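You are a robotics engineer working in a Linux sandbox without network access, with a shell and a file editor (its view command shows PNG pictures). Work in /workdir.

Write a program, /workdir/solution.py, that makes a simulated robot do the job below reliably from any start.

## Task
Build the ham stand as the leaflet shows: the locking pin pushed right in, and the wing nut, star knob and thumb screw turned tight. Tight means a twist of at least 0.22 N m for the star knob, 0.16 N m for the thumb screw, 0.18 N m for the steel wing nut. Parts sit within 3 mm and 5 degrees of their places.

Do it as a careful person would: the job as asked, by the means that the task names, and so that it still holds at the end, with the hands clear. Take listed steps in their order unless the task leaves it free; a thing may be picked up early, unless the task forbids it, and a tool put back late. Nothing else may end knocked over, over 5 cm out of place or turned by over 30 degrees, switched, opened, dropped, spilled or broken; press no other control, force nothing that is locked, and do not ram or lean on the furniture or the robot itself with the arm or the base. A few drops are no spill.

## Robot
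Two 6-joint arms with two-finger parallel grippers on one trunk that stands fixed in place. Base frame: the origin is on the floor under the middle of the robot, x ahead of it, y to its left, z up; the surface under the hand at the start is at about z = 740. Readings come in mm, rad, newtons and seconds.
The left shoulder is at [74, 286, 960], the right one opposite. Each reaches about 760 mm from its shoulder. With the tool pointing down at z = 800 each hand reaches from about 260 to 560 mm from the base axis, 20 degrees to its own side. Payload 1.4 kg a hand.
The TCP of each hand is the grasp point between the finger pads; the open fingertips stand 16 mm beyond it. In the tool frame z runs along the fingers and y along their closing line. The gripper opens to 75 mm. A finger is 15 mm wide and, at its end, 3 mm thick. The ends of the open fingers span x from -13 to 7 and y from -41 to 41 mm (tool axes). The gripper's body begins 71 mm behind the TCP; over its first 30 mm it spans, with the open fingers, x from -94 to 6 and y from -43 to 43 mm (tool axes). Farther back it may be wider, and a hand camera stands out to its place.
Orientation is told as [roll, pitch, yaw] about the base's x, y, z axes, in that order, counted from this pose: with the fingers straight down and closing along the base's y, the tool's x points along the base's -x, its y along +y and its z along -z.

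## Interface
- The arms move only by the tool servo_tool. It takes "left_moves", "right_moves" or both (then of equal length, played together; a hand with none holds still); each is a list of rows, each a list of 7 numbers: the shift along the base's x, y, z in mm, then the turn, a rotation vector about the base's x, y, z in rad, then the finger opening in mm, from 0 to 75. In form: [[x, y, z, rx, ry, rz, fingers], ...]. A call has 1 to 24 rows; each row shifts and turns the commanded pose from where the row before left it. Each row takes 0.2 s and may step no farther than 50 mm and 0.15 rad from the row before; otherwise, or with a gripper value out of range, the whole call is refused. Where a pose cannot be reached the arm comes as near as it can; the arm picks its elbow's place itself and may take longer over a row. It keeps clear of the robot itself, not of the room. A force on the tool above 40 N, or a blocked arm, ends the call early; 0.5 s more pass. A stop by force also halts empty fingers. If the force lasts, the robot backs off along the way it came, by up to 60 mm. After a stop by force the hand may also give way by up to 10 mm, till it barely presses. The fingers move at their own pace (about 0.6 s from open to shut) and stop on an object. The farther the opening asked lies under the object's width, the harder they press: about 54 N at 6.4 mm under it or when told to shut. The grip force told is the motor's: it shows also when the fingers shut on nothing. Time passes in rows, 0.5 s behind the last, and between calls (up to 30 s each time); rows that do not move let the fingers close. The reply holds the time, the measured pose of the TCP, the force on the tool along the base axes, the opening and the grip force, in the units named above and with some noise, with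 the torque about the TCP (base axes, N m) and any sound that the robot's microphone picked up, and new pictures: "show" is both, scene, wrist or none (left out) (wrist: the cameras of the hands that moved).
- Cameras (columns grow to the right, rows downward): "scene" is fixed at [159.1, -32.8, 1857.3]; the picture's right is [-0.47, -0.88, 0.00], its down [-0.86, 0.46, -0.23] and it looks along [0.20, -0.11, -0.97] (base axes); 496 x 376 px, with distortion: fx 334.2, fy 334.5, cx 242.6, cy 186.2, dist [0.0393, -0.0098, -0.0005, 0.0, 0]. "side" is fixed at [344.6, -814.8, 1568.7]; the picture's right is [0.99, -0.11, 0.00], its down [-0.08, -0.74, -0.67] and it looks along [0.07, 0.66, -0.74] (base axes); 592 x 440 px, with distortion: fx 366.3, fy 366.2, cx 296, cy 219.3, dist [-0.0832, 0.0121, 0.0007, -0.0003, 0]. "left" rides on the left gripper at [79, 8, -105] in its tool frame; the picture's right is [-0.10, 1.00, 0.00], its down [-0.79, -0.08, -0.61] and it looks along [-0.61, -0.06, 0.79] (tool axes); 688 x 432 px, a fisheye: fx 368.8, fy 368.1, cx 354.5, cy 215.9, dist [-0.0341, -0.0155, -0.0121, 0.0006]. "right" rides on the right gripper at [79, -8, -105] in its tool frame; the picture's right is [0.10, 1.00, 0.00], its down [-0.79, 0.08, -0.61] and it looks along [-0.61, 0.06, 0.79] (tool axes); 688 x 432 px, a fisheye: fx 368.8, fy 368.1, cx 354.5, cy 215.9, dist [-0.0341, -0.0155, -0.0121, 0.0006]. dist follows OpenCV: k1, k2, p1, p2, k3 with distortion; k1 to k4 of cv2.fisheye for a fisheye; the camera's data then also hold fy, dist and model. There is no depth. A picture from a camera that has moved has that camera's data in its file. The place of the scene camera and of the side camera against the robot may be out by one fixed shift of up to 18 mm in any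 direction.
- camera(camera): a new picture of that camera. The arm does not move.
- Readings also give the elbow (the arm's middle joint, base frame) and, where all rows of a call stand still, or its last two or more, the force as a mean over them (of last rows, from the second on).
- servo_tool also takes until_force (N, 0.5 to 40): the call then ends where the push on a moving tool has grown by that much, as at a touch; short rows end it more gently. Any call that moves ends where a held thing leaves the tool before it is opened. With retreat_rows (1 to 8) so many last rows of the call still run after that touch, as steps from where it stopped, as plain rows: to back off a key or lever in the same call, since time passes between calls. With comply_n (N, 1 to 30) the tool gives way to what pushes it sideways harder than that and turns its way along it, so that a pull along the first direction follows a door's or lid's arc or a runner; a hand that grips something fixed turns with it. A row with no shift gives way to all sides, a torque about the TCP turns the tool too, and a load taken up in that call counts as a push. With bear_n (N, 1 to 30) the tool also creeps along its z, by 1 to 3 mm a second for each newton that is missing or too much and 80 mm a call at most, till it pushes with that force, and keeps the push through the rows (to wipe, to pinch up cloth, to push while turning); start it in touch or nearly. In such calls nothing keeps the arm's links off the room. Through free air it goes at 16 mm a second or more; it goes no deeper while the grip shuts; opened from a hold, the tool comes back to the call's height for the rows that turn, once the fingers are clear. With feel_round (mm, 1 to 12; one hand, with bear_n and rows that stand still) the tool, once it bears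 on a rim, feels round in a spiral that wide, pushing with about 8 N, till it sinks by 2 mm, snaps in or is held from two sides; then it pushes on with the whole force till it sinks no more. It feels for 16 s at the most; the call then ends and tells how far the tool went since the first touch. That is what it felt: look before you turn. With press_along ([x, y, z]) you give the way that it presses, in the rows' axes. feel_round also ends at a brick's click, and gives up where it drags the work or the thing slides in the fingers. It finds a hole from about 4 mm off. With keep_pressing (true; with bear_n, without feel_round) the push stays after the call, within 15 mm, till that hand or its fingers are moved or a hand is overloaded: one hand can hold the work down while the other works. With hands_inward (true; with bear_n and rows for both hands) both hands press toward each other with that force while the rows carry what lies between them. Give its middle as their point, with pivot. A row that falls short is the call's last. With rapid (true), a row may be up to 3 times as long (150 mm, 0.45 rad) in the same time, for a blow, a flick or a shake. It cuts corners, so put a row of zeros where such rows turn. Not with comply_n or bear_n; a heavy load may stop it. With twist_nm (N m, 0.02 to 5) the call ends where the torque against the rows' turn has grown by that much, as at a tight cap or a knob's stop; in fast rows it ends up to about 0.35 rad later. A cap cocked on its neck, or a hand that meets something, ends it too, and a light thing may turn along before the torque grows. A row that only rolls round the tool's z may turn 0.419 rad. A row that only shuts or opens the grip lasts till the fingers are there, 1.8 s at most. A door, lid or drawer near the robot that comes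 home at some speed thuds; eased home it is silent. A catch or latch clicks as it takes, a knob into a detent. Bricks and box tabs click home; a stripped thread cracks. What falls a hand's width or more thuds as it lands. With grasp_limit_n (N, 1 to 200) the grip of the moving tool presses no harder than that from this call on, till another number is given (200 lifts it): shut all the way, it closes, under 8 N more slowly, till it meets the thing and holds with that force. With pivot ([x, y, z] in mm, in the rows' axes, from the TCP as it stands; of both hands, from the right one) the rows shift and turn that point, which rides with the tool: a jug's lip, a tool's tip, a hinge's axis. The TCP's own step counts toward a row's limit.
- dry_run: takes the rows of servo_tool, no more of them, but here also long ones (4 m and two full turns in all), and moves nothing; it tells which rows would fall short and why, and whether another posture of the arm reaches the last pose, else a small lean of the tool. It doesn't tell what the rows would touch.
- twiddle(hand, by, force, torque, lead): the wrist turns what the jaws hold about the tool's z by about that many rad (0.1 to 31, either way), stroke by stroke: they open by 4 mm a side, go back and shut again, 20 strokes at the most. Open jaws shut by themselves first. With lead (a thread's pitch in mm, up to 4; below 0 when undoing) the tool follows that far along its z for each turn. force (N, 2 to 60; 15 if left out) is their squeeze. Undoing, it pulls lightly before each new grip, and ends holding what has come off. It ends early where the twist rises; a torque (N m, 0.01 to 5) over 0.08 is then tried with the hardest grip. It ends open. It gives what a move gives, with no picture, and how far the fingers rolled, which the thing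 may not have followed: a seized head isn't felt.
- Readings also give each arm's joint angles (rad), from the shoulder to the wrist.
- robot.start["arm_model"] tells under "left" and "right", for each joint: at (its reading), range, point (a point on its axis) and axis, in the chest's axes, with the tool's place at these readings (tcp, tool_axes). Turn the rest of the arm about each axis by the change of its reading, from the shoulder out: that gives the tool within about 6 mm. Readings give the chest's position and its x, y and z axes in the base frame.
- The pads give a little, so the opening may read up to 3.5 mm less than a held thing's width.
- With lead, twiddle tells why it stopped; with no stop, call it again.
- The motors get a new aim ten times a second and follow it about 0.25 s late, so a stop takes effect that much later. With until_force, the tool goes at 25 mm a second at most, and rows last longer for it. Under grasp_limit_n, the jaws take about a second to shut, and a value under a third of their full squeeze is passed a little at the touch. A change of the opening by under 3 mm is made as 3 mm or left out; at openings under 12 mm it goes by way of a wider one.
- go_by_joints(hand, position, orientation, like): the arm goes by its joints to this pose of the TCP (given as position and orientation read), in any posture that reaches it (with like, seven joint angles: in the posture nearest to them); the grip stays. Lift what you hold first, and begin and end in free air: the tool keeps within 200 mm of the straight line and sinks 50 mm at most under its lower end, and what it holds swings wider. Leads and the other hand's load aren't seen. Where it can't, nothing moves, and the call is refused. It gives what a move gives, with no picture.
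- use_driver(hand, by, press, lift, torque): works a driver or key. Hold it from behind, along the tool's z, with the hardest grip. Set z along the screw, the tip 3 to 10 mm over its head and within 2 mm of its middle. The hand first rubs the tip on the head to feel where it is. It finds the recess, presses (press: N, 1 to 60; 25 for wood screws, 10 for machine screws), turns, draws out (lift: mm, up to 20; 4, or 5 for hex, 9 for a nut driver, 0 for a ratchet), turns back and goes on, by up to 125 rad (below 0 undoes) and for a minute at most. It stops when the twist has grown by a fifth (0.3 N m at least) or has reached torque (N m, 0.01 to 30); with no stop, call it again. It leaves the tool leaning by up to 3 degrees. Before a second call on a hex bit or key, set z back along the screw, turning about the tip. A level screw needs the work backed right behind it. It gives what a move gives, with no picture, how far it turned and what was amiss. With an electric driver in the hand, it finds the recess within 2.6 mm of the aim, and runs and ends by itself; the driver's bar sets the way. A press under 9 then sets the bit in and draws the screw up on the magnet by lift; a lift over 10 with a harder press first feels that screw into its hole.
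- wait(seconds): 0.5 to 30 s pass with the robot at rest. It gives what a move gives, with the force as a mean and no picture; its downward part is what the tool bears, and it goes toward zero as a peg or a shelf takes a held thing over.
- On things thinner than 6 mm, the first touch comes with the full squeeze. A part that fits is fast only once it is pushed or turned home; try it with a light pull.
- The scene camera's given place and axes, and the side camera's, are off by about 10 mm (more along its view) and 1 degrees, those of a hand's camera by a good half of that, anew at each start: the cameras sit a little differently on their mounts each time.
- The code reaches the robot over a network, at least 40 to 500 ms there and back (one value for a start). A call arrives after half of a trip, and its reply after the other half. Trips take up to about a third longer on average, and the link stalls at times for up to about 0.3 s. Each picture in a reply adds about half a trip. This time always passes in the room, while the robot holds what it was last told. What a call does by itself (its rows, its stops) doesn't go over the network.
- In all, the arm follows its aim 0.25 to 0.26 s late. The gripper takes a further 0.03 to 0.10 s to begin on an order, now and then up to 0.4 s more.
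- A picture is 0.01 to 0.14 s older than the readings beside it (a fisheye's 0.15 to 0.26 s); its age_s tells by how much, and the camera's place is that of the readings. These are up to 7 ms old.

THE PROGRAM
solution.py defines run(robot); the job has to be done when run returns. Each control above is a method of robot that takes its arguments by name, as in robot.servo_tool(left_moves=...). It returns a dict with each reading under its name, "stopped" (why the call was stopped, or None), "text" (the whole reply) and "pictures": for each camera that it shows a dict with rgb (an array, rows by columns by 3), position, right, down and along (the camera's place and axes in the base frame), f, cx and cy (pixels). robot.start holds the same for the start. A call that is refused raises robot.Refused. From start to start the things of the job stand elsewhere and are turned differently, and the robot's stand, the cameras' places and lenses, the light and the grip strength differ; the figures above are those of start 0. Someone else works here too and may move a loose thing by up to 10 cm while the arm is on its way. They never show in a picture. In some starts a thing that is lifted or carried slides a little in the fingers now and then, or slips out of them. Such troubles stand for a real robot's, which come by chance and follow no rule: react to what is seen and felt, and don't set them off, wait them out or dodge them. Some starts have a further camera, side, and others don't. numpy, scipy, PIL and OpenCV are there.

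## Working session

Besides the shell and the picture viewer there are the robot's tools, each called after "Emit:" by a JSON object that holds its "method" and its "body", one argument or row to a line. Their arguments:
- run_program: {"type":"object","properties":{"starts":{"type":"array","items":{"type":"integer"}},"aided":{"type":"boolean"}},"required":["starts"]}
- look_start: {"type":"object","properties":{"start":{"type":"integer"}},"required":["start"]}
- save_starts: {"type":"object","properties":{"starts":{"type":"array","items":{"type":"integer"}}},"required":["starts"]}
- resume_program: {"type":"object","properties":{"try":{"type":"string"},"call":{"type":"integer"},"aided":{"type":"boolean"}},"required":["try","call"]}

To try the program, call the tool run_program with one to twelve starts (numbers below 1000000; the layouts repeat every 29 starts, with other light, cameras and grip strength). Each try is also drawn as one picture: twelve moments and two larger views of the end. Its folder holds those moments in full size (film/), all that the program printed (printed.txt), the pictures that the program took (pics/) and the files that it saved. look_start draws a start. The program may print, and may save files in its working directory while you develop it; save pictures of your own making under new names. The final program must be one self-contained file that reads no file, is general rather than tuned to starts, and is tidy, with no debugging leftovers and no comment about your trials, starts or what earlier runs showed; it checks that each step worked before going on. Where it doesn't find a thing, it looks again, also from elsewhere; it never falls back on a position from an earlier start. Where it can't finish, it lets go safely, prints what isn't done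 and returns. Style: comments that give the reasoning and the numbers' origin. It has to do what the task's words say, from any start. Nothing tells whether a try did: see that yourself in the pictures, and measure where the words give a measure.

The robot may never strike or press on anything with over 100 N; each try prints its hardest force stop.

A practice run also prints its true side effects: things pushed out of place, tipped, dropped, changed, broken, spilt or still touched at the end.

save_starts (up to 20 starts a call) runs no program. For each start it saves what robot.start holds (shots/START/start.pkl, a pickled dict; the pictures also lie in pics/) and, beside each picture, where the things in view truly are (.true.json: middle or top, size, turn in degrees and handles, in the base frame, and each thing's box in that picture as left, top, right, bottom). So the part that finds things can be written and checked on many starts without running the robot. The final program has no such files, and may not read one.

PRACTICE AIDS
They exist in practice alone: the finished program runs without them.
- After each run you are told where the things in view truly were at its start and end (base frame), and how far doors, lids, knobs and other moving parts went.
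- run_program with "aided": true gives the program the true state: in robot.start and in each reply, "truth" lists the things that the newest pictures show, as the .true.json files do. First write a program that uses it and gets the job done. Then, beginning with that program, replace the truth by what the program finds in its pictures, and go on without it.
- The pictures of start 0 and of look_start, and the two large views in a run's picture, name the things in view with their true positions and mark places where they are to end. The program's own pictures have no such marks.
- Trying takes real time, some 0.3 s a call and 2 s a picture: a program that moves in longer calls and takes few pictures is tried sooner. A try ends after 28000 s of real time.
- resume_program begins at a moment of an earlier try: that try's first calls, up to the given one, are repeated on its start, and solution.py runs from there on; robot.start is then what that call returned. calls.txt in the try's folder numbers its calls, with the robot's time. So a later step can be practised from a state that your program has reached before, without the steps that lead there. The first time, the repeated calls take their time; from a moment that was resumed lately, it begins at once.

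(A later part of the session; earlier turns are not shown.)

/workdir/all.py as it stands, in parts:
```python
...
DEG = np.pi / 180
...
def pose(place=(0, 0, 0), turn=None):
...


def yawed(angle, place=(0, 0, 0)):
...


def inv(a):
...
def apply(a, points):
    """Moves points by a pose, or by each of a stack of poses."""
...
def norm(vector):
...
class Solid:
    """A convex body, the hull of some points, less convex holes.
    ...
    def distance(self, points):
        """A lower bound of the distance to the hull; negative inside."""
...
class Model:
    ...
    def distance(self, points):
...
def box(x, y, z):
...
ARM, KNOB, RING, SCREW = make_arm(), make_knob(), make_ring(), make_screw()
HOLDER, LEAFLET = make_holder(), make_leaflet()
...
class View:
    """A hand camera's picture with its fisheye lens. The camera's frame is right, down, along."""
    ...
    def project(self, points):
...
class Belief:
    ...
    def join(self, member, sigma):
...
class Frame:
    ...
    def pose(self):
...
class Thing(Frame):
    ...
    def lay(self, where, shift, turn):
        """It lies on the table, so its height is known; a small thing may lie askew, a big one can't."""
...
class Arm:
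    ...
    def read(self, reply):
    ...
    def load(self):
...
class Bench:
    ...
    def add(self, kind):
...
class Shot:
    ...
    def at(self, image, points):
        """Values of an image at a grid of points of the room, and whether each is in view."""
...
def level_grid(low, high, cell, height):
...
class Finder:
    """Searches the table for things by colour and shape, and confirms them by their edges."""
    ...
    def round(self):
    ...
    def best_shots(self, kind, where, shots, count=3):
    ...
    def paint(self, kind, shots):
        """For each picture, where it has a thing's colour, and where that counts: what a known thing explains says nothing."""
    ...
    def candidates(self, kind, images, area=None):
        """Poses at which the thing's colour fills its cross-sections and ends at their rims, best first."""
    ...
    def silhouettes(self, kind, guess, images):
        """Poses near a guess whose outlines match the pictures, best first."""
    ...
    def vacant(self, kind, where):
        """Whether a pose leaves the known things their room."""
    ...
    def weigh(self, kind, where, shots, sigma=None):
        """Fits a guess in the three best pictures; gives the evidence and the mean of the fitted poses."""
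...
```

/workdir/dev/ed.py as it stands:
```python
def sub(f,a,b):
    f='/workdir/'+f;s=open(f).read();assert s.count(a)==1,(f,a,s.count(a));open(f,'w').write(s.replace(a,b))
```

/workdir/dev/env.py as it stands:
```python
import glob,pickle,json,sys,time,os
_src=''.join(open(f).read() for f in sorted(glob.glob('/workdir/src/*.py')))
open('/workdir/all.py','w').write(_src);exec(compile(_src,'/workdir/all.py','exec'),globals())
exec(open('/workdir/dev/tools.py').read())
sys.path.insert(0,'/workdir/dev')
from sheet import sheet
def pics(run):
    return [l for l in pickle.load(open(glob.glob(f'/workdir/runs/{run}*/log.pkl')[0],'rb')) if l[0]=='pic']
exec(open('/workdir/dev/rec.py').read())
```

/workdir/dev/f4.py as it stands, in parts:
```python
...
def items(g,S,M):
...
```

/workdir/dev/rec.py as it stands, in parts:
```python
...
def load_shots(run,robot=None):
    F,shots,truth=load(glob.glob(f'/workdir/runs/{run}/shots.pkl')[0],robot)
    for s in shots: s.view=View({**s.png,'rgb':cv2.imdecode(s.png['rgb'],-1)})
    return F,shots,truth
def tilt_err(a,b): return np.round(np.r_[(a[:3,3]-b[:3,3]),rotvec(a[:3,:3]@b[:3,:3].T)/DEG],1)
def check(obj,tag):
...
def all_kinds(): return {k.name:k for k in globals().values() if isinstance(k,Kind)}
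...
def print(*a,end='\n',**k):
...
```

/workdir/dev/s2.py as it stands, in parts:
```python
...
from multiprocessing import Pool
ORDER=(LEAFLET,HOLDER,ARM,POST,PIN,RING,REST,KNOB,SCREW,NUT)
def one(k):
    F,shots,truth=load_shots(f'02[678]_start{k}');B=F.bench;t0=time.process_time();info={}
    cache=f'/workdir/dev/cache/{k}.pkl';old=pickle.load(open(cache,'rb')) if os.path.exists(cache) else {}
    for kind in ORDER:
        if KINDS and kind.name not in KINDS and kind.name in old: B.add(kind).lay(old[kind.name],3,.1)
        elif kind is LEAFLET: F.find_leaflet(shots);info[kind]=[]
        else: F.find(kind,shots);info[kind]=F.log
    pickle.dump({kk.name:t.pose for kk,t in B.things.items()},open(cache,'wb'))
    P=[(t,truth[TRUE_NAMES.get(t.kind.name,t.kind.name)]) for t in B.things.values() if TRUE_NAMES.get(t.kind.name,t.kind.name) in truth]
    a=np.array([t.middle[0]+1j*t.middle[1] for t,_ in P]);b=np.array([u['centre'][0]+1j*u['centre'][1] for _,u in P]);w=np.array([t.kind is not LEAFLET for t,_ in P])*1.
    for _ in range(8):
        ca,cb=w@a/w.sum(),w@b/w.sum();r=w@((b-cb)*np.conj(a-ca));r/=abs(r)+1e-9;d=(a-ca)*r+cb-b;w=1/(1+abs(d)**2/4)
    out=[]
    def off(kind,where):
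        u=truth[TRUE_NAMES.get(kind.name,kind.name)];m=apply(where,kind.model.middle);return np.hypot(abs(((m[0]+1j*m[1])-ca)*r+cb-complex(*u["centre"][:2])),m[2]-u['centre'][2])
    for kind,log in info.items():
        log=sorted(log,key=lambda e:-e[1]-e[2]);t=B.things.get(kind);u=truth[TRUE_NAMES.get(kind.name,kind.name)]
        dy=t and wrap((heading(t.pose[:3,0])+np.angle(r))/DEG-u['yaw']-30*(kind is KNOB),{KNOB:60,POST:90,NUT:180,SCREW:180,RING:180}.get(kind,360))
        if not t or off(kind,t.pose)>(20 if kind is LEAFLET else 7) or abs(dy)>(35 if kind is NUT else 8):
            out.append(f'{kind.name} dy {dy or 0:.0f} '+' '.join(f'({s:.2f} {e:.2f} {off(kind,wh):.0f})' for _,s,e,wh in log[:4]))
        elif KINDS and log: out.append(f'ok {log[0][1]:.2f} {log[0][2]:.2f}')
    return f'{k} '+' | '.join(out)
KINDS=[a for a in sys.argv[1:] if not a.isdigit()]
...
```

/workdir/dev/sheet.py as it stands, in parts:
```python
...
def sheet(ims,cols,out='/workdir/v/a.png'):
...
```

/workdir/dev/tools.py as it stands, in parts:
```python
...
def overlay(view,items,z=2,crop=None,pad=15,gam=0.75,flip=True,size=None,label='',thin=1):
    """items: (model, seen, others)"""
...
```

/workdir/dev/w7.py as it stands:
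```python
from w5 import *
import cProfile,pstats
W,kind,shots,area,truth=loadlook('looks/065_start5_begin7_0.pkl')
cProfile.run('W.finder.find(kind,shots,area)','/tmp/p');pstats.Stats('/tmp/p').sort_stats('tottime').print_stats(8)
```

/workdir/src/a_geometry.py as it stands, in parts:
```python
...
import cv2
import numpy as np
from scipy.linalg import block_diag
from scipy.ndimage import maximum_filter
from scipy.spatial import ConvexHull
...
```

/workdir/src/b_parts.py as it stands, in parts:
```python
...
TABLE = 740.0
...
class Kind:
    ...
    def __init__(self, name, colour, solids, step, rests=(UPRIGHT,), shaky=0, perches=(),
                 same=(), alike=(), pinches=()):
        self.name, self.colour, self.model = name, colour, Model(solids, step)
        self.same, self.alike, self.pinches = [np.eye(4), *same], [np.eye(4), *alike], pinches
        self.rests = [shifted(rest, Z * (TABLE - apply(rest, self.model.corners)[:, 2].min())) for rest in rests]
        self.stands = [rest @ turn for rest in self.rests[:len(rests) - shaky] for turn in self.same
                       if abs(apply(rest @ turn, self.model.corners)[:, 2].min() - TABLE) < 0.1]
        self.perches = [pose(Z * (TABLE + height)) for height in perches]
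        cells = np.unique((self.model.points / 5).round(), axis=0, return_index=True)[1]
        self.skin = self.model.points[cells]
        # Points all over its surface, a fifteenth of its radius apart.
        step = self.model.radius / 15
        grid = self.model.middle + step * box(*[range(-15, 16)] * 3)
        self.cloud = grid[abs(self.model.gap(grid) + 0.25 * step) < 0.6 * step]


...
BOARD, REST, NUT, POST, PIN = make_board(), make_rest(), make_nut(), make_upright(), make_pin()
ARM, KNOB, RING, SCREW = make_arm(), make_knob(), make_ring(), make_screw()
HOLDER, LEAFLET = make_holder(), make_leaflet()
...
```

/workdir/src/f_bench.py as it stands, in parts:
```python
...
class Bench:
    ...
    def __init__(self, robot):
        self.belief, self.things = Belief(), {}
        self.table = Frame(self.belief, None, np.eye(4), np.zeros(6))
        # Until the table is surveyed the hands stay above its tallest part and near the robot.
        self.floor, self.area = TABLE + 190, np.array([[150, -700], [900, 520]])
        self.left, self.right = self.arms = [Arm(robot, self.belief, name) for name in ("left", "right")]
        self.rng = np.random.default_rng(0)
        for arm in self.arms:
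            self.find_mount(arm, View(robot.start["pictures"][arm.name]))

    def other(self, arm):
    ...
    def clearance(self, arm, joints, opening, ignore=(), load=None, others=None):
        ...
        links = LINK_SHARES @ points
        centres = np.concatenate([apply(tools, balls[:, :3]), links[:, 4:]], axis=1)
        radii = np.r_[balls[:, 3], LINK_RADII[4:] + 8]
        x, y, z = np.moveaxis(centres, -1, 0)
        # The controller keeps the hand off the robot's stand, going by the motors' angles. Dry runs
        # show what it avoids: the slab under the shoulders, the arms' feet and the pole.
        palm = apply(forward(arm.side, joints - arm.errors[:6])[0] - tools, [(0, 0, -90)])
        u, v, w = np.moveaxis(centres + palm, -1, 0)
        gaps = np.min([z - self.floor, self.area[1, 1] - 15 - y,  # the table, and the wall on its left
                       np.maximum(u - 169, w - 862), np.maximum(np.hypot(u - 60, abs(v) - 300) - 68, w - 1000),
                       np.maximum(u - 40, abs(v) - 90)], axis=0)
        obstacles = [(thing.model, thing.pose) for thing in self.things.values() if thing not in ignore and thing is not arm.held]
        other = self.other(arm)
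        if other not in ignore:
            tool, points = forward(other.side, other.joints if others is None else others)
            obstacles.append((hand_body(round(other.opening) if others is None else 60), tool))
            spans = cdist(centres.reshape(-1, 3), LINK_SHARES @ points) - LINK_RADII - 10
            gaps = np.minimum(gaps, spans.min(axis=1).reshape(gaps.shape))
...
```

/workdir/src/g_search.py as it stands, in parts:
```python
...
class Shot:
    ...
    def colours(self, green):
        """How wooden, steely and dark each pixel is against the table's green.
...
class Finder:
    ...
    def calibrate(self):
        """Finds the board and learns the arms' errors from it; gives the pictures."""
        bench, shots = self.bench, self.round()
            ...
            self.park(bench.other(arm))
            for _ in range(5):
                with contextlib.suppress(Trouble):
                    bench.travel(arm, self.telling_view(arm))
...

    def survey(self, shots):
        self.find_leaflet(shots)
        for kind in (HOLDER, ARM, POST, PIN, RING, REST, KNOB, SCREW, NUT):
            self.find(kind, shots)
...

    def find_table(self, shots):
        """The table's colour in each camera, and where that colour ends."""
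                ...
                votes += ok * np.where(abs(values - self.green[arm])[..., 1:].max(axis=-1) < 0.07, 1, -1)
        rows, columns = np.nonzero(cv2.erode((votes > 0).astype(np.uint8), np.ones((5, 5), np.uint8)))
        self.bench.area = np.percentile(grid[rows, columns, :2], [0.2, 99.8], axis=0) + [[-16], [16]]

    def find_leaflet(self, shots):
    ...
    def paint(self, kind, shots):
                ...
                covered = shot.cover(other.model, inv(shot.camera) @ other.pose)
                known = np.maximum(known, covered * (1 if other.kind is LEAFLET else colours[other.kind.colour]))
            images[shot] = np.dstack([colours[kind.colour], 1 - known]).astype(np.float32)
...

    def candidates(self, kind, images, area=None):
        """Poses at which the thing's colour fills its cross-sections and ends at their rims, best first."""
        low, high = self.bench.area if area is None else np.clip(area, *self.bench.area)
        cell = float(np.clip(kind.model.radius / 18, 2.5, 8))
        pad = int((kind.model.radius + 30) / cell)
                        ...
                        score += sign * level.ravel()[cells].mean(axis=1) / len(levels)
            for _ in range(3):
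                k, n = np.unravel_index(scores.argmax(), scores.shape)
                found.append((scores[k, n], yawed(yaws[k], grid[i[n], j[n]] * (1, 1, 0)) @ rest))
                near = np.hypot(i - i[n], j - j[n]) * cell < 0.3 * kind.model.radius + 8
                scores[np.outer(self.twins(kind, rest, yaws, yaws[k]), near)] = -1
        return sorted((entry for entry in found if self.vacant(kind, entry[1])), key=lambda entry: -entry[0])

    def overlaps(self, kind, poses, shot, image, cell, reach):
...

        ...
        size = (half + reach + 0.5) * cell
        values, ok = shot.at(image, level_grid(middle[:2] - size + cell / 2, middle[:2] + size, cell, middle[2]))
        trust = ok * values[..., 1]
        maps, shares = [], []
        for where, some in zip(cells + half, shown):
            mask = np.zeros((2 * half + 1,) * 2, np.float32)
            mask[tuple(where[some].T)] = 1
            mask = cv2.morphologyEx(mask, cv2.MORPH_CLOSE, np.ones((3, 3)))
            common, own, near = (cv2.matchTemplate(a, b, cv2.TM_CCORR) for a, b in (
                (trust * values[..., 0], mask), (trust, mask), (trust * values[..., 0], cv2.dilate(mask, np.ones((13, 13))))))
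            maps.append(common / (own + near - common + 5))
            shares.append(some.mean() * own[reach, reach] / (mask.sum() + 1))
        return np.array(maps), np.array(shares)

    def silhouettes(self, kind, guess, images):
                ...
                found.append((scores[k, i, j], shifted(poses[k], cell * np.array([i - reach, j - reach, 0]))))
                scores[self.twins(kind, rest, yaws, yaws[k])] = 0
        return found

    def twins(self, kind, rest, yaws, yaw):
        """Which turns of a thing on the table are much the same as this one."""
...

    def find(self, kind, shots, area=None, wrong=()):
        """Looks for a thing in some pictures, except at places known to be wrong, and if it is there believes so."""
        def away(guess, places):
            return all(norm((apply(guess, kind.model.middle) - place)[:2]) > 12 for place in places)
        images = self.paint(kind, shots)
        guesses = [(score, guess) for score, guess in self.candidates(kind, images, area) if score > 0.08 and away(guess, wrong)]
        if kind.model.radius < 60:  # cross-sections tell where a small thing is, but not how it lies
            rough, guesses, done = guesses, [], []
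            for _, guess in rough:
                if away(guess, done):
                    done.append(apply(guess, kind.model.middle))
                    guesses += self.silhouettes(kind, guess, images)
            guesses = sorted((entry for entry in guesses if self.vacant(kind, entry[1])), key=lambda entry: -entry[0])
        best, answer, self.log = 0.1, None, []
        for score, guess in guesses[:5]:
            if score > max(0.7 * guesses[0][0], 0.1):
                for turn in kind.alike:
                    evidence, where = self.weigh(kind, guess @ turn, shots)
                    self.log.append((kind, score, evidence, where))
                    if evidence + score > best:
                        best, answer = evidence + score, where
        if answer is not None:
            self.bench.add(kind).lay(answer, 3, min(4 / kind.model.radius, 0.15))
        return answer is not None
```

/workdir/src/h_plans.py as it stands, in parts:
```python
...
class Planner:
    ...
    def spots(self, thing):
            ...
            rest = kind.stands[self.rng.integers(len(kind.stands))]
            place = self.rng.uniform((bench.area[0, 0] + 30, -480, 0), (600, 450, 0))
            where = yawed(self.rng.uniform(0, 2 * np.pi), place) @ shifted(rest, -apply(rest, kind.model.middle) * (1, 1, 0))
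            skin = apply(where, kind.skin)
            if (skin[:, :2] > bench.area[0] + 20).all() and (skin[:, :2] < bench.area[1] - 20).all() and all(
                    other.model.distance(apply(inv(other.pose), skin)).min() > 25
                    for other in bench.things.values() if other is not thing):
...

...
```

```bash
cd /workdir; export OMP_NUM_THREADS=1; python - <<'E'
import sys;sys.path.insert(0,'dev')
from ed import sub
f='src/g_search.py'
sub(f,'''        maps, shares = [], []
        for where, some in zip(cells + half, shown):
            mask = np.zeros((2 * half + 1,) * 2, np.float32)
            mask[tuple(where[some].T)] = 1
            mask = cv2.morphologyEx(mask, cv2.MORPH_CLOSE, np.ones((3, 3)))
            common, own, near = (cv2.matchTemplate(a, b, cv2.TM_CCORR) for a, b in (
                (trust * values[..., 0], mask), (trust, mask), (trust * values[..., 0], cv2.dilate(mask, np.ones((13, 13))))))
            maps.append(common / (own + near - common + 5))
            shares.append(some.mean() * own[reach, reach] / (mask.sum() + 1))
        return np.array(maps), np.array(shares)
''','''        masks = np.zeros((len(poses), 2 * half + 1, 2 * half + 1), np.float32)
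        masks[(np.nonzero(shown)[0], *(cells[shown] + half).T)] = 1
        masks = np.array([cv2.morphologyEx(mask, cv2.MORPH_CLOSE, np.ones((3, 3))) for mask in masks])
        halos = np.array([cv2.dilate(mask, np.ones((13, 13))) for mask in masks])
        colour = trust * values[..., 0]
        common, own, near = (np.tensordot(shapes, sliding_window_view(layer, shapes.shape[1:]), ((1, 2), (2, 3)))
                             for shapes, layer in ((masks, colour), (masks, trust), (halos, colour)))
        return common / (own + near - common + 5), shown.mean(axis=1) * own[:, reach, reach] / (masks.sum(axis=(1, 2)) + 1)
''')
sub('src/a_geometry.py','import numpy as np\n','import numpy as np\nfrom numpy.lib.stride_tricks import sliding_window_view\n')
sub('dev/rec.py',"    for s in shots: s.view=View({**s.png,'rgb':cv2.imdecode(s.png['rgb'],-1)})\n","    for s in shots: s.view=View({**s.png,'rgb':cv2.imdecode(s.png['rgb'],-1)})\n    for t in F.bench.things.values(): t.lost,t.unseen=False,0\n")
E
cd dev; python w7.py | tail -16; time python s2.py "thumb screw" "wing nut" "hoof ring"
```

```text
         240324 function calls (238884 primitive calls) in 3.100 seconds

   Ordered by: internal time
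   List reduced from 323 to 8 due to restriction <8>

   ncalls  tottime  percall  cumtime  percall filename:lineno(function)
    10127    0.699    0.000    0.699    0.000 {method 'reduce' of 'numpy.ufunc' objects}
     1305    0.396    0.000    0.812    0.001 /workdir/all.py:128(span)
      890    0.260    0.000    1.370    0.002 /workdir/all.py:183(hides)
       20    0.166    0.008    0.239    0.012 /workdir/all.py:564(search)
       24    0.151    0.006    1.953    0.081 /workdir/all.py:1665(overlaps)
     2904    0.144    0.000    0.157    0.000 /workdir/all.py:52(apply)
        1    0.122    0.122    0.264    0.264 /workdir/all.py:1624(candidates)


0 ok 0.71 0.25 | thumb screw dy 64 (0.32 -0.12 499) (0.32 -0.19 644) (0.32 -0.20 613) (0.32 -0.22 605) | ok 0.78 0.31
1 ok 0.67 0.26 | ok 0.73 0.23 | ok 0.78 0.26
2 ok 0.70 0.16 | ok 0.70 0.24 | ok 0.78 0.24
3 ok 0.69 0.26 | ok 0.68 0.13 | ok 0.78 0.37
4 ok 0.74 0.28 | ok 0.67 0.19 | ok 0.75 0.23
5 ok 0.75 0.26 | ok 0.69 0.16 | ok 0.74 0.26
6 ok 0.73 0.27 | ok 0.69 0.21 | ok 0.75 0.26
7 ok 0.77 0.23 | ok 0.67 0.21 | ok 0.74 0.31
8 ok 0.74 0.30 | ok 0.69 0.21 | ok 0.79 0.33
9 ok 0.77 0.21 | ok 0.64 0.10 | ok 0.66 0.24
10 ok 0.68 0.18 | ok 0.66 0.17 | ok 0.75 0.22
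11 ok 0.68 0.27 | ok 0.72 0.30 | ok 0.79 0.36
12 ok 0.80 0.26 | ok 0.69 0.16 | ok 0.78 0.21
13 ok 0.74 0.17 | ok 0.67 0.24 | ok 0.79 0.24
14 ok 0.66 0.26 | ok 0.69 0.27 | ok 0.77 0.26
15 ok 0.77 0.28 | ok 0.72 0.17 | ok 0.78 0.28
16 ok 0.74 0.25 | ok 0.65 0.15 | ok 0.77 0.23
17 ok 0.78 0.27 | ok 0.68 0.32 | ok 0.79 0.33
18 ok 0.76 0.22 | ok 0.80 0.23 | ok 0.71 0.13
19 ok 0.73 0.20 | thumb screw dy -37 (0.39 -0.05 422) (0.37 -0.08 416) (0.46 -0.20 629) (0.35 -0.12 417) | wing nut dy 0 
20 ok 0.70 0.14 | ok 0.70 0.12 | ok 0.79 0.19
21 ok 0.76 0.28 | thumb screw dy 72 (0.36 -0.17 468) (0.35 -0.18 466) (0.32 -0.19 570) (0.33 -0.21 570) | ok 0.76 0.31
22 ok 0.72 0.30 | ok 0.67 0.16 | ok 0.76 0.31
23 ok 0.76 0.29 | ok 0.67 0.20 | ok 0.73 0.30
24 ok 0.71 0.22 | thumb screw dy 17 (0.38 -0.11 303) (0.39 -0.13 302) (0.38 -0.13 303) (0.37 -0.15 312) | ok 0.72 0.24
25 ok 0.72 0.20 | ok 0.73 0.18 | ok 0.77 0.19
26 ok 0.75 0.28 | ok 0.72 0.16 | ok 0.77 0.16
27 ok 0.73 0.18 | ok 0.69 0.13 | ok 0.77 0.18
28 ok 0.73 0.23 | ok 0.72 0.19 | ok 0.78 0.27
real	6m18.441s
user	11m46.959s
sys	0m12.857s
```

```bash
cd /workdir/dev; export OMP_NUM_THREADS=1; cat > w8.py <<'E'
from env import *
out=[]
for k in map(int,sys.argv[1:]):
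    F,shots,truth=load_shots(f'02[678]_start{k}');B=F.bench;old=pickle.load(open(f'cache/{k}.pkl','rb'));K=all_kinds()
    for n,w in old.items():
        if n not in('thumb screw','wing nut'): B.add(K[n]).lay(w,3,.1)
    h=truth['pine holder'];T=B.things[HOLDER].pose@inv(yawed(h['yaw']*DEG,(*h['centre'][:2],740)));t=truth['thumb screw'];c=apply(T,t['centre'])
    print(k,'in holder',apply(inv(B.things[HOLDER].pose),c).round(1),'yaw',t['yaw']-h['yaw'],t['tilt'],t['foot_top_z'])
    im=F.paint(SCREW,shots);v=Finder.vacant;Finder.vacant=lambda *a:True
    print('  ',' | '.join(f'{s:.2f} {norm((apply(g,SCREW.model.middle)-c)[:2]):.0f} z{g[2,3]:.0f}' for s,g in F.candidates(SCREW,im)));Finder.vacant=v
    g=pose((*c[:2],747));S=sorted(F.silhouettes(SCREW,g,im),key=lambda e:-e[0])
    print('  ',' | '.join(f'{s:.2f} {F.weigh(SCREW,g,shots)[0]:.2f} {(apply(g,SCREW.model.middle)-c).round()} {F.vacant(SCREW,g)}' for s,g in S[:4]))
    for s in F.best_shots(SCREW,g,shots,4):
        p=s.view.project(apply(inv(s.camera),c)).astype(int);crop=(*np.maximum(p-50,0),*np.minimum(p+50,s.view.size))
        out.append(overlay(s.view,[(SCREW.model,inv(s.camera)@F.weigh(SCREW,S[0][1],shots)[1],[])],crop=crop,size=(340,300),thin=3))
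sheet(out,4)
E
python w8.py 0 19 21 24
```

```text
0 in holder [59. 44. 39.] yaw 119.0 0 [747.0, 812.0]
   0.40 649 z748 | 0.39 484 z748 | 0.38 666 z748 | 0.34 490 z747 | 0.34 490 z747 | 0.33 599 z740 | 0.33 597 z740 | 0.33 490 z747 | 0.32 627 z740
   0.54 0.23 [ 2.  0. -6.] True | 0.54 0.25 [-2.  0.  0.] True | 0.36 -0.09 [2. 0. 0.] True | 0.35 -0.18 [-7.  2. -6.] False
19 in holder [50.8 44.4 39. ] yaw -1.0 1 [747.0, 812.0]
   0.40 312 z747 | 0.38 312 z747 | 0.34 312 z747 | 0.29 654 z748 | 0.29 414 z748 | 0.29 339 z740 | 0.29 391 z748 | 0.28 339 z740 | 0.26 340 z740
   0.55 0.13 [-2.  2.  0.] True | 0.53 0.11 [ 0. -2. -6.] True | 0.42 -0.11 [-2.  0.  0.] True | 0.40 -0.07 [ 0. -2. -6.] True
21 in holder [144.5 -26.5  32. ] yaw 117.0 0 [740.0, 805.0]
   0.38 565 z748 | 0.38 600 z748 | 0.36 582 z748 | 0.33 545 z740 | 0.32 545 z740 | 0.31 575 z740 | 0.29 593 z747 | 0.28 713 z747 | 0.27 461 z747
   0.63 0.24 [0. 0. 0.] True | 0.61 0.19 [-2.  0.  7.] True | 0.47 -0.07 [-2.  0.  7.] True | 0.47 -0.05 [0. 0. 0.] True
24 in holder [70.  -1.1 39. ] yaw 0.0 0 [747.0, 812.0]
   0.34 305 z748 | 0.34 358 z747 | 0.31 329 z748 | 0.31 305 z740 | 0.31 358 z747 | 0.30 732 z748 | 0.29 305 z740 | 0.28 356 z747 | 0.28 305 z740
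   0.61 0.20 [0. 0. 0.] True | 0.50 0.16 [ 2. -2. -7.] True | 0.46 -0.11 [ 2. -2.  0.] True | 0.40 -0.13 [ 2.  0. -7.] True
```

View /workdir/v/a.png

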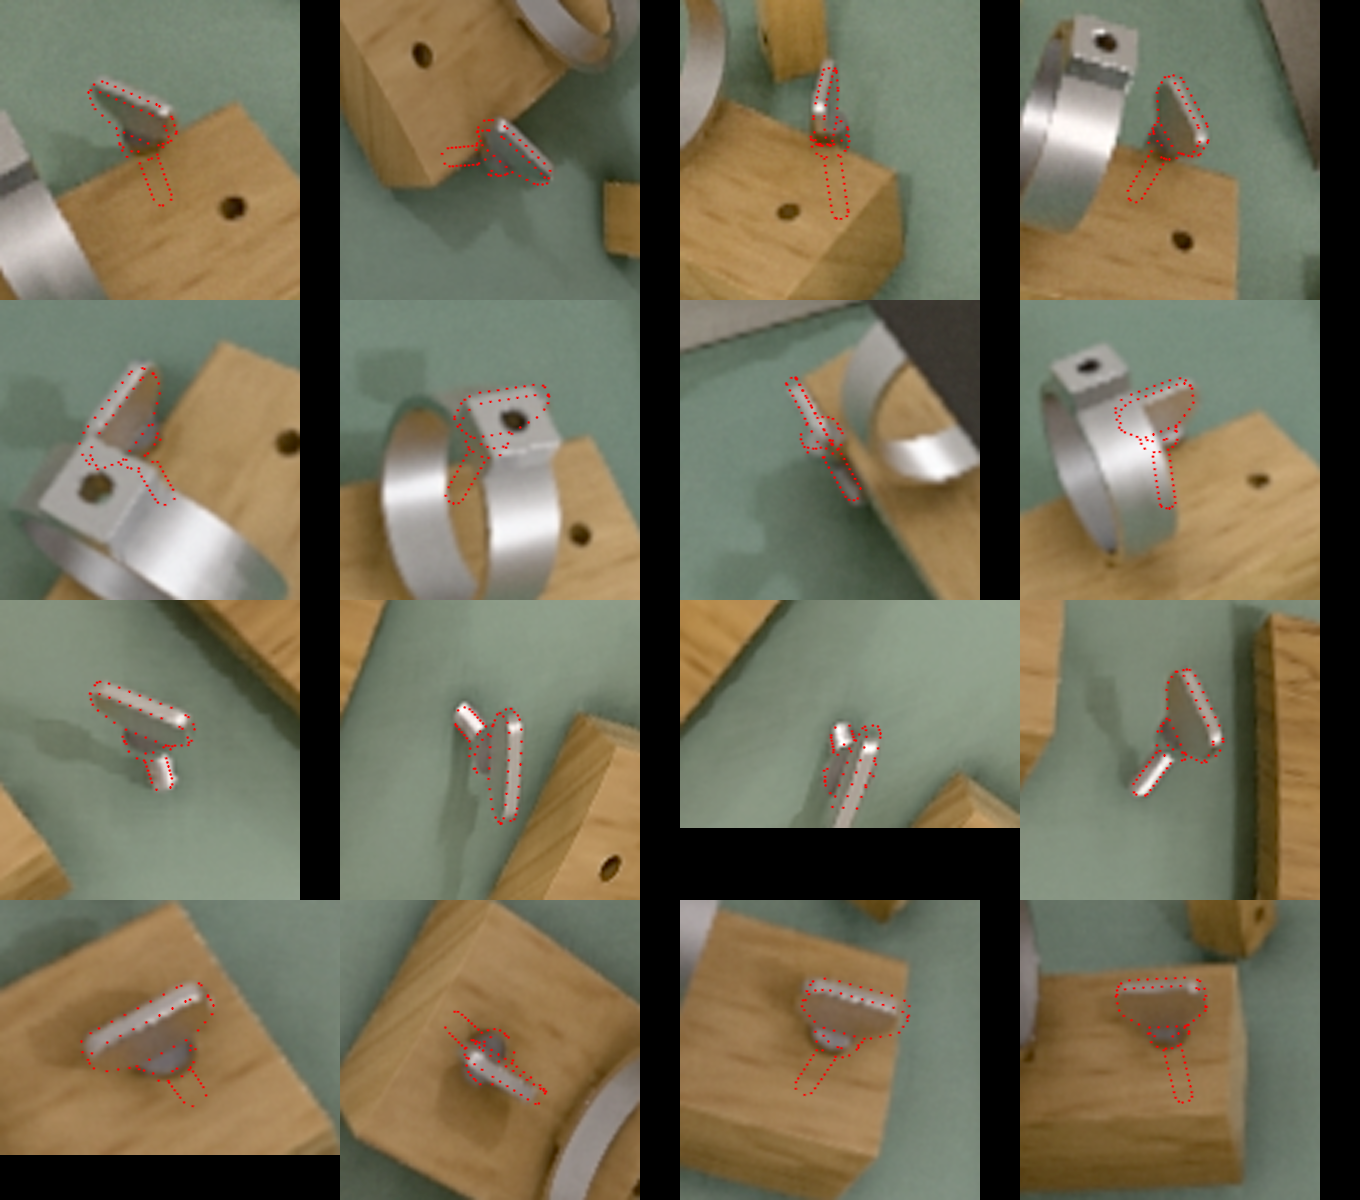

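```bash
cd /workdir/dev; export OMP_NUM_THREADS=1; cat > w9.py <<'E'
from env import *
out=[]
for k in map(int,sys.argv[1:]):
    F,shots,truth=load_shots(f'02[678]_start{k}');B=F.bench;old=pickle.load(open(f'cache/{k}.pkl','rb'));K=all_kinds()
    for n,w in old.items():
        if n not in('thumb screw','wing nut'): B.add(K[n]).lay(w,3,.1)
    im=F.paint(SCREW,shots);low,high=B.area;row=[]
    for h in (748,796):
        grid,total,weight=level_grid(low,high,2.5,h),0.02,0.3
        for shot,image in im.items():
            values, ok = shot.at(image, grid)
            trust = ok * values[..., 1] * 300 ** 2 / ((grid - shot.camera[:3, 3]) ** 2).sum(axis=-1)
            total, weight = total + trust * values[..., 0], weight + trust
        m=np.dstack([((total/weight)**1.5*255).clip(0,255)]*3).astype(np.uint8)
        for s,g in F.candidates(SCREW,im):
            p=(apply(g,SCREW.model.middle)[:2]-low)/2.5;cv2.circle(m,(int(p[1]),int(p[0])),10,(255,0,0))
        p=(np.array(truth['thumb screw']['centre'][:2])-low)/2.5;cv2.circle(m,(int(p[1]),int(p[0])),14,(0,255,0))
        out.append(m[::-1,::-1].copy())
    print(k,B.area.ravel())
sheet(out,2)
E
python w9.py 0 19 21 24
```

```text
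0 [ 220. -756.  940.  532.]
19 [ 148. -764.  836.  524.]
21 [ 220. -700.  940.  588.]
24 [ 180. -764.  892.  516.]
```

View /workdir/v/a.png

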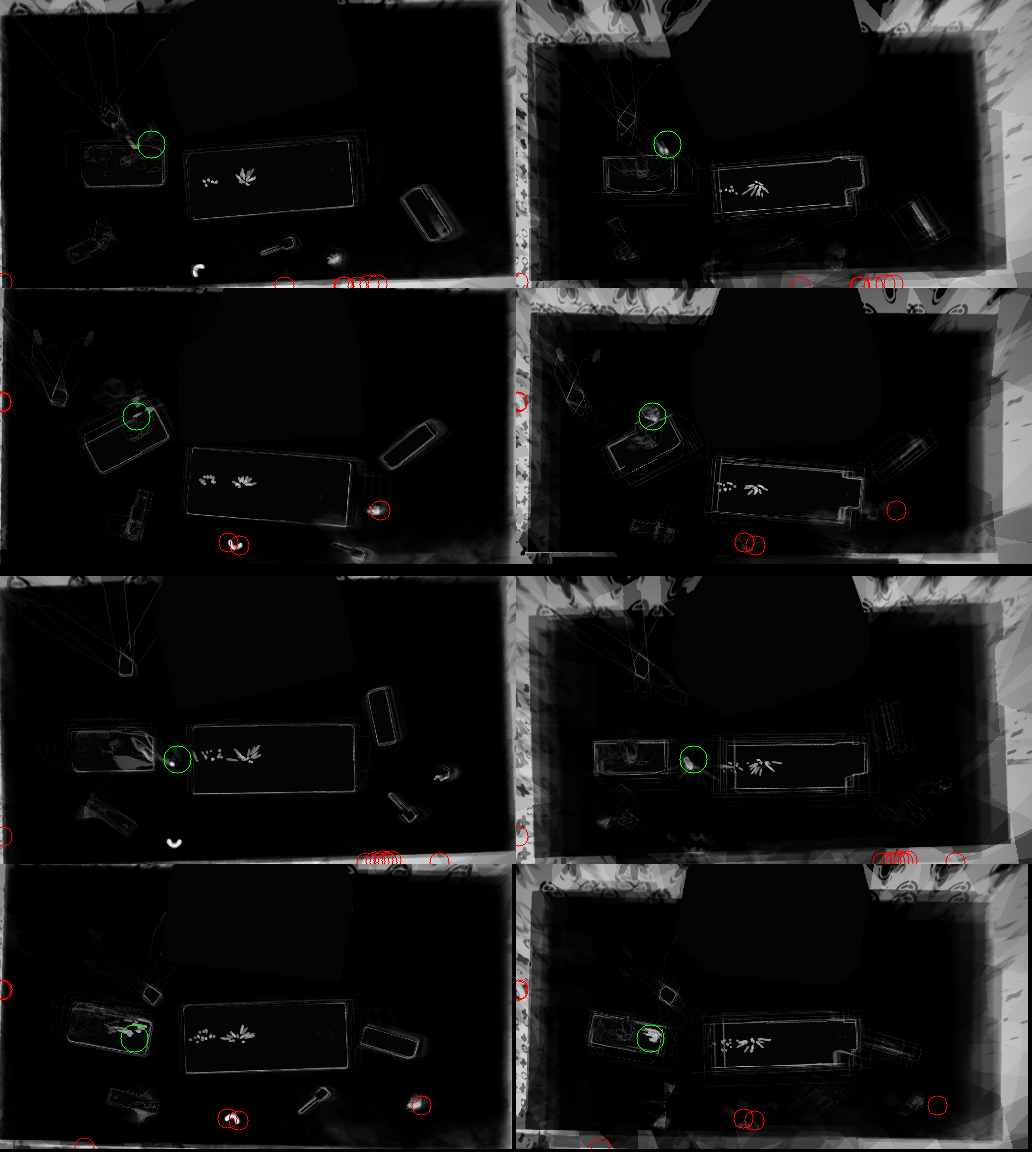

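```bash
cd /workdir; export OMP_NUM_THREADS=1; grep -n "\.area" src/*.py | cut -c1-170; python - <<'E'
import sys;sys.path.insert(0,'dev')
from ed import sub
f='src/g_search.py'
sub(f,'''        rows, columns = np.nonzero(cv2.erode((votes > 0).astype(np.uint8), np.ones((5, 5), np.uint8)))
        self.bench.area = np.percentile(grid[rows, columns, :2], [0.2, 99.8], axis=0) + [[-16], [16]]
''','''        # Narrow bits of green elsewhere are worn away; the 16 mm that this takes off the top are given back, less 6.
        patches = cv2.connectedComponents(cv2.erode((votes > 0).astype(np.uint8), np.ones((5, 5), np.uint8)))[1]
        cells = grid[patches == np.bincount(patches[patches > 0]).argmax()]
        middle, size, angle = cv2.minAreaRect(np.float32(cells[:, :2]))
        corners = cv2.boxPoints((middle, (size[0] + 20, size[1] + 20), angle))
        self.bench.top = Solid([(*corner, z) for corner in corners for z in (0, 2000)])
''')
sub(f,'''        low, high = self.bench.area if area is None else np.clip(area, *self.bench.area)
''','''        bounds = np.percentile(self.bench.top.points[:, :2], (0, 100), axis=0)
        low, high = bounds if area is None else np.clip(area, *bounds)
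''')
sub(f,'''                    values, ok = shot.at(image, grid)
                    trust = ok * values[..., 1] * 300 ** 2 / ((grid - shot.camera[:3, 3]) ** 2).sum(axis=-1)
                    total, weight = total + trust * values[..., 0], weight + trust
''','''                    colour, trust = self.read(shot, image, grid)
                    trust *= 300 ** 2 / ((grid - shot.camera[:3, 3]) ** 2).sum(axis=-1)
                    total, weight = total + trust * colour, weight + trust
''')
sub(f,'''        values, ok = shot.at(image, level_grid(middle[:2] - size + cell / 2, middle[:2] + size, cell, middle[2]))
        trust = ok * values[..., 1]
''','''        colour, trust = self.read(shot, image, level_grid(middle[:2] - size + cell / 2, middle[:2] + size, cell, middle[2]))
''')
sub(f,'''        colour = trust * values[..., 0]
        common, own, near = (np.tensordot(shapes, sliding_window_view(layer, shapes.shape[1:]), ((1, 2), (2, 3)))
                             for shapes, layer in ((masks, colour), (masks, trust), (halos, colour)))
''','''        common, own, near = (np.tensordot(shapes, sliding_window_view(layer, shapes.shape[1:]), ((1, 2), (2, 3)))
                             for shapes, layer in ((masks, trust * colour), (masks, trust), (halos, trust * colour)))
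''')
sub(f,'''    def candidates(self''','''    def read(self, shot, image, grid):
        """A painted picture's colour at some points, and how far it counts: not where they are seen against floor or wall."""
        (values, ok), eye = shot.at(image, grid), shot.camera[:3, 3]
        behind = eye + (grid - eye) * (TABLE - eye[2]) / (grid[..., 2:] - eye[2]).clip(max=-1)
        return values[..., 0], values[..., 1] * (ok & (self.bench.top.distance(behind) < 0))

    def candidates(self''')
sub(f,'''            for _ in range(3):
                k, n = np.unravel_index(scores.argmax(), scores.shape)''','''            for _ in range(5):
                k, n = np.unravel_index(scores.argmax(), scores.shape)''')
sub(f,'''                scores[np.outer(self.twins(kind, rest, yaws, yaws[k]), near)] = -1
        return sorted((entry for entry in found if self.vacant(kind, entry[1])), key=lambda entry: -entry[0])
''','''                scores[np.outer(self.twins(kind, rest, yaws, yaws[k]) | kind.small, near)] = -1
        return sorted(found, key=lambda entry: -entry[0])
''')
s=open(f).read();i=s.index('    def find(self')
open(f,'w').write(s[:i]+'''    def find(self, kind, shots, area=None, wrong=()):
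        """Looks for a thing in some pictures, except at places known to be wrong, and if it is there believes so."""
        images, tried = self.paint(kind, shots), list(wrong)
        # Colour and edges together score 0.7 or more on a small thing and under 0.4 elsewhere; on a big one over 0.2.
        best, answer, self.log = 0.45 if kind.small else 0.1, None, []
        candidates = self.candidates(kind, images, area)
        for score, guess in candidates[:12 if kind.small else 5]:
            place = apply(guess, kind.model.middle)
            if score < 0.05 or any(norm((place - other)[:2]) < 12 for other in tried) or (kind.small and best > 0.65):
                continue
            if kind.small:  # cross-sections tell where it is, but not how it lies
                tried.append(place)
                guesses = self.silhouettes(kind, guess, images)
            else:
                guesses = [(score, guess)] * bool(score > 0.7 * candidates[0][0])
            for (score, guess), turn in itertools.product(guesses, kind.alike):
                evidence, where = self.weigh(kind, guess @ turn, shots)
                self.log.append((kind, score, evidence, where))
                if evidence + score > best and self.vacant(kind, where):
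                    best, answer = evidence + score, where
        if answer is not None:
            self.bench.add(kind).lay(answer, 3, min(4 / kind.model.radius, 0.15))
        return answer is not None
''')
sub(f,'''                scores[self.twins(kind, rest, yaws, yaws[k])] = 0
        return found
''','''                scores[self.twins(kind, rest, yaws, yaws[k])] = 0
        least = max(0.3, 0.75 * max(score for score, _ in found))
        return [(score, where) for score, where in found if score > least]
''')
sub(f,"(HOLDER, ARM, POST, PIN, RING, REST, KNOB, SCREW, NUT)","(HOLDER, ARM, POST, PIN, RING, REST, KNOB, NUT, SCREW)")
sub(f,'''known = np.maximum(known, covered * (1 if other.kind is LEAFLET else colours[other.kind.colour]))''','''known = np.maximum(known, covered * (colours["wood"] if other.kind.colour == "wood" else 1))''')
sub('src/b_parts.py','''        self.skin = self.model.points[cells]
''','''        self.skin, self.small = self.model.points[cells], bool(self.model.radius < 60)
''')
sub('src/f_bench.py','''        self.floor, self.area = TABLE + 190, np.array([[150, -700], [900, 520]])
''','''        self.floor, self.top = TABLE + 190, Solid(box((150, 900), (-700, 520), (0, 2000)))
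''')
sub('src/f_bench.py','''        gaps = np.min([z - self.floor, self.area[1, 1] - 15 - y,  # the table, and the wall on its left
''','''        wall = self.top.planes[self.top.planes[:, 1].argmax()]
        gaps = np.min([z - self.floor, -(centres @ wall[:3] + wall[3]),  # the table, and the wall on its left
''')
sub('src/h_plans.py','''(bench.area[0, 0] + 30, -480, 0), (600, 450, 0))''','''(200, -480, 0), (600, 450, 0))''')
sub('src/h_plans.py','''            if (skin[:, :2] > bench.area[0] + 20).all() and (skin[:, :2] < bench.area[1] - 20).all() and all(
''','''            if bench.top.distance(skin).max() < -30 and all(
''')
sub('dev/rec.py',"t.lost,t.unseen=False,0\n","t.lost,t.unseen=False,0\n    F.find_table(shots)\n")
sub('dev/s2.py',"KNOB,SCREW,NUT)","KNOB,NUT,SCREW)")
sub('dev/s2.py',"else: F.find(kind,shots);info[kind]=F.log","else: F.find(kind,shots);info[kind]=sorted(F.log,key=lambda e:-e[1]-e[2])")
sub('dev/s2.py',"return f'{k} '+","return f'{k} {time.process_time()-t0:.0f}s {np.abs(B.top.planes[:,3]).round()[:4]} '+")
E
cd dev; (time python s2.py "thumb screw" "wing nut" "hoof ring" "locking pin" "star knob" "spiked rest" upright "wooden arm" holder) > s2.txt 2>&1 &
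sleep 240; cat /workdir/dev/s2.txt
```

```text
src/f_bench.py:18:        self.floor, self.area = TABLE + 190, np.array([[150, -700], [900, 520]])
src/f_bench.py:123:        gaps = np.min([z - self.floor, self.area[1, 1] - 15 - y,  # the table, and the wall on its left
src/g_search.py:131:        self.bench.area = np.percentile(grid[rows, columns, :2], [0.2, 99.8], axis=0) + [[-16], [16]]
src/g_search.py:303:        low, high = self.bench.area if area is None else np.clip(area, *self.bench.area)
src/h_plans.py:99:            place = self.rng.uniform((bench.area[0, 0] + 30, -480, 0), (600, 450, 0))
src/h_plans.py:102:            if (skin[:, :2] > bench.area[0] + 20).all() and (skin[:, :2] < bench.area[1] - 20).all() and all(
0 60s [ 231.  515.    0. 2000.] ok 0.51 0.37 | ok 0.54 0.43 | ok 0.42 0.31 | ok 0.73 0.47 | ok 0.71 0.28 | ok 0.37 0.26 | ok 0.74 0.39 | ok 0.77 0.31 | ok 0.55 0.26
1 58s [ 323.  607.    0. 2000.] ok 0.50 0.39 | ok 0.71 0.39 | upright dy -38 (0.42 0.02 6) (0.42 0.00 6) (0.46 -0.04 86) (0.45 -0.04 98) | ok 0.68 0.47 | ok 0.70 0.26 | ok 0.32 0.24 | ok 0.77 0.36 | ok 0.77 0.26 | ok 0.73 0.23
2 55s [ 203.  564.    0. 2000.] ok 0.53 0.35 | ok 0.72 0.41 | ok 0.45 0.29 | ok 0.73 0.41 | ok 0.68 0.16 | ok 0.37 0.17 | ok 0.72 0.37 | ok 0.78 0.24 | ok 0.72 0.24
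3 51s [ 197.  700.    0. 2000.] ok 0.55 0.34 | ok 0.61 0.46 | ok 0.46 0.26 | ok 0.70 0.48 | ok 0.70 0.26 | ok 0.37 0.25 | ok 0.73 0.39 | ok 0.79 0.37 | ok 0.67 0.13
4 57s [ 288.  561.    0. 2000.] ok 0.52 0.36 | ok 0.70 0.38 | upright dy -12 (0.35 0.19 8) (0.35 0.16 8) (0.33 0.09 9) (0.33 0.09 10) | ok 0.76 0.35 | ok 0.74 0.27 | ok 0.34 0.20 | ok 0.76 0.38 | ok 0.75 0.23 | ok 0.66 0.19
5 56s [ 248.  653.    0. 2000.] ok 0.47 0.35 | ok 0.69 0.44 | ok 0.54 0.24 | ok 0.75 0.41 | ok 0.76 0.26 | ok 0.40 0.27 | ok 0.78 0.47 | ok 0.74 0.26 | ok 0.69 0.16
6 56s [ 186.  652.    0. 2000.] ok 0.50 0.40 | ok 0.76 0.42 | ok 0.38 0.27 | ok 0.69 0.40 | ok 0.73 0.27 | ok 0.40 0.29 | ok 0.77 0.35 | ok 0.75 0.26 | ok 0.69 0.21
7 53s [ 242.  702.    0. 2000.] ok 0.49 0.37 | ok 0.56 0.38 | ok 0.35 0.10 | ok 0.75 0.44 | ok 0.78 0.23 | ok 0.41 0.23 | ok 0.77 0.34 | ok 0.74 0.31 | ok 0.67 0.21
```

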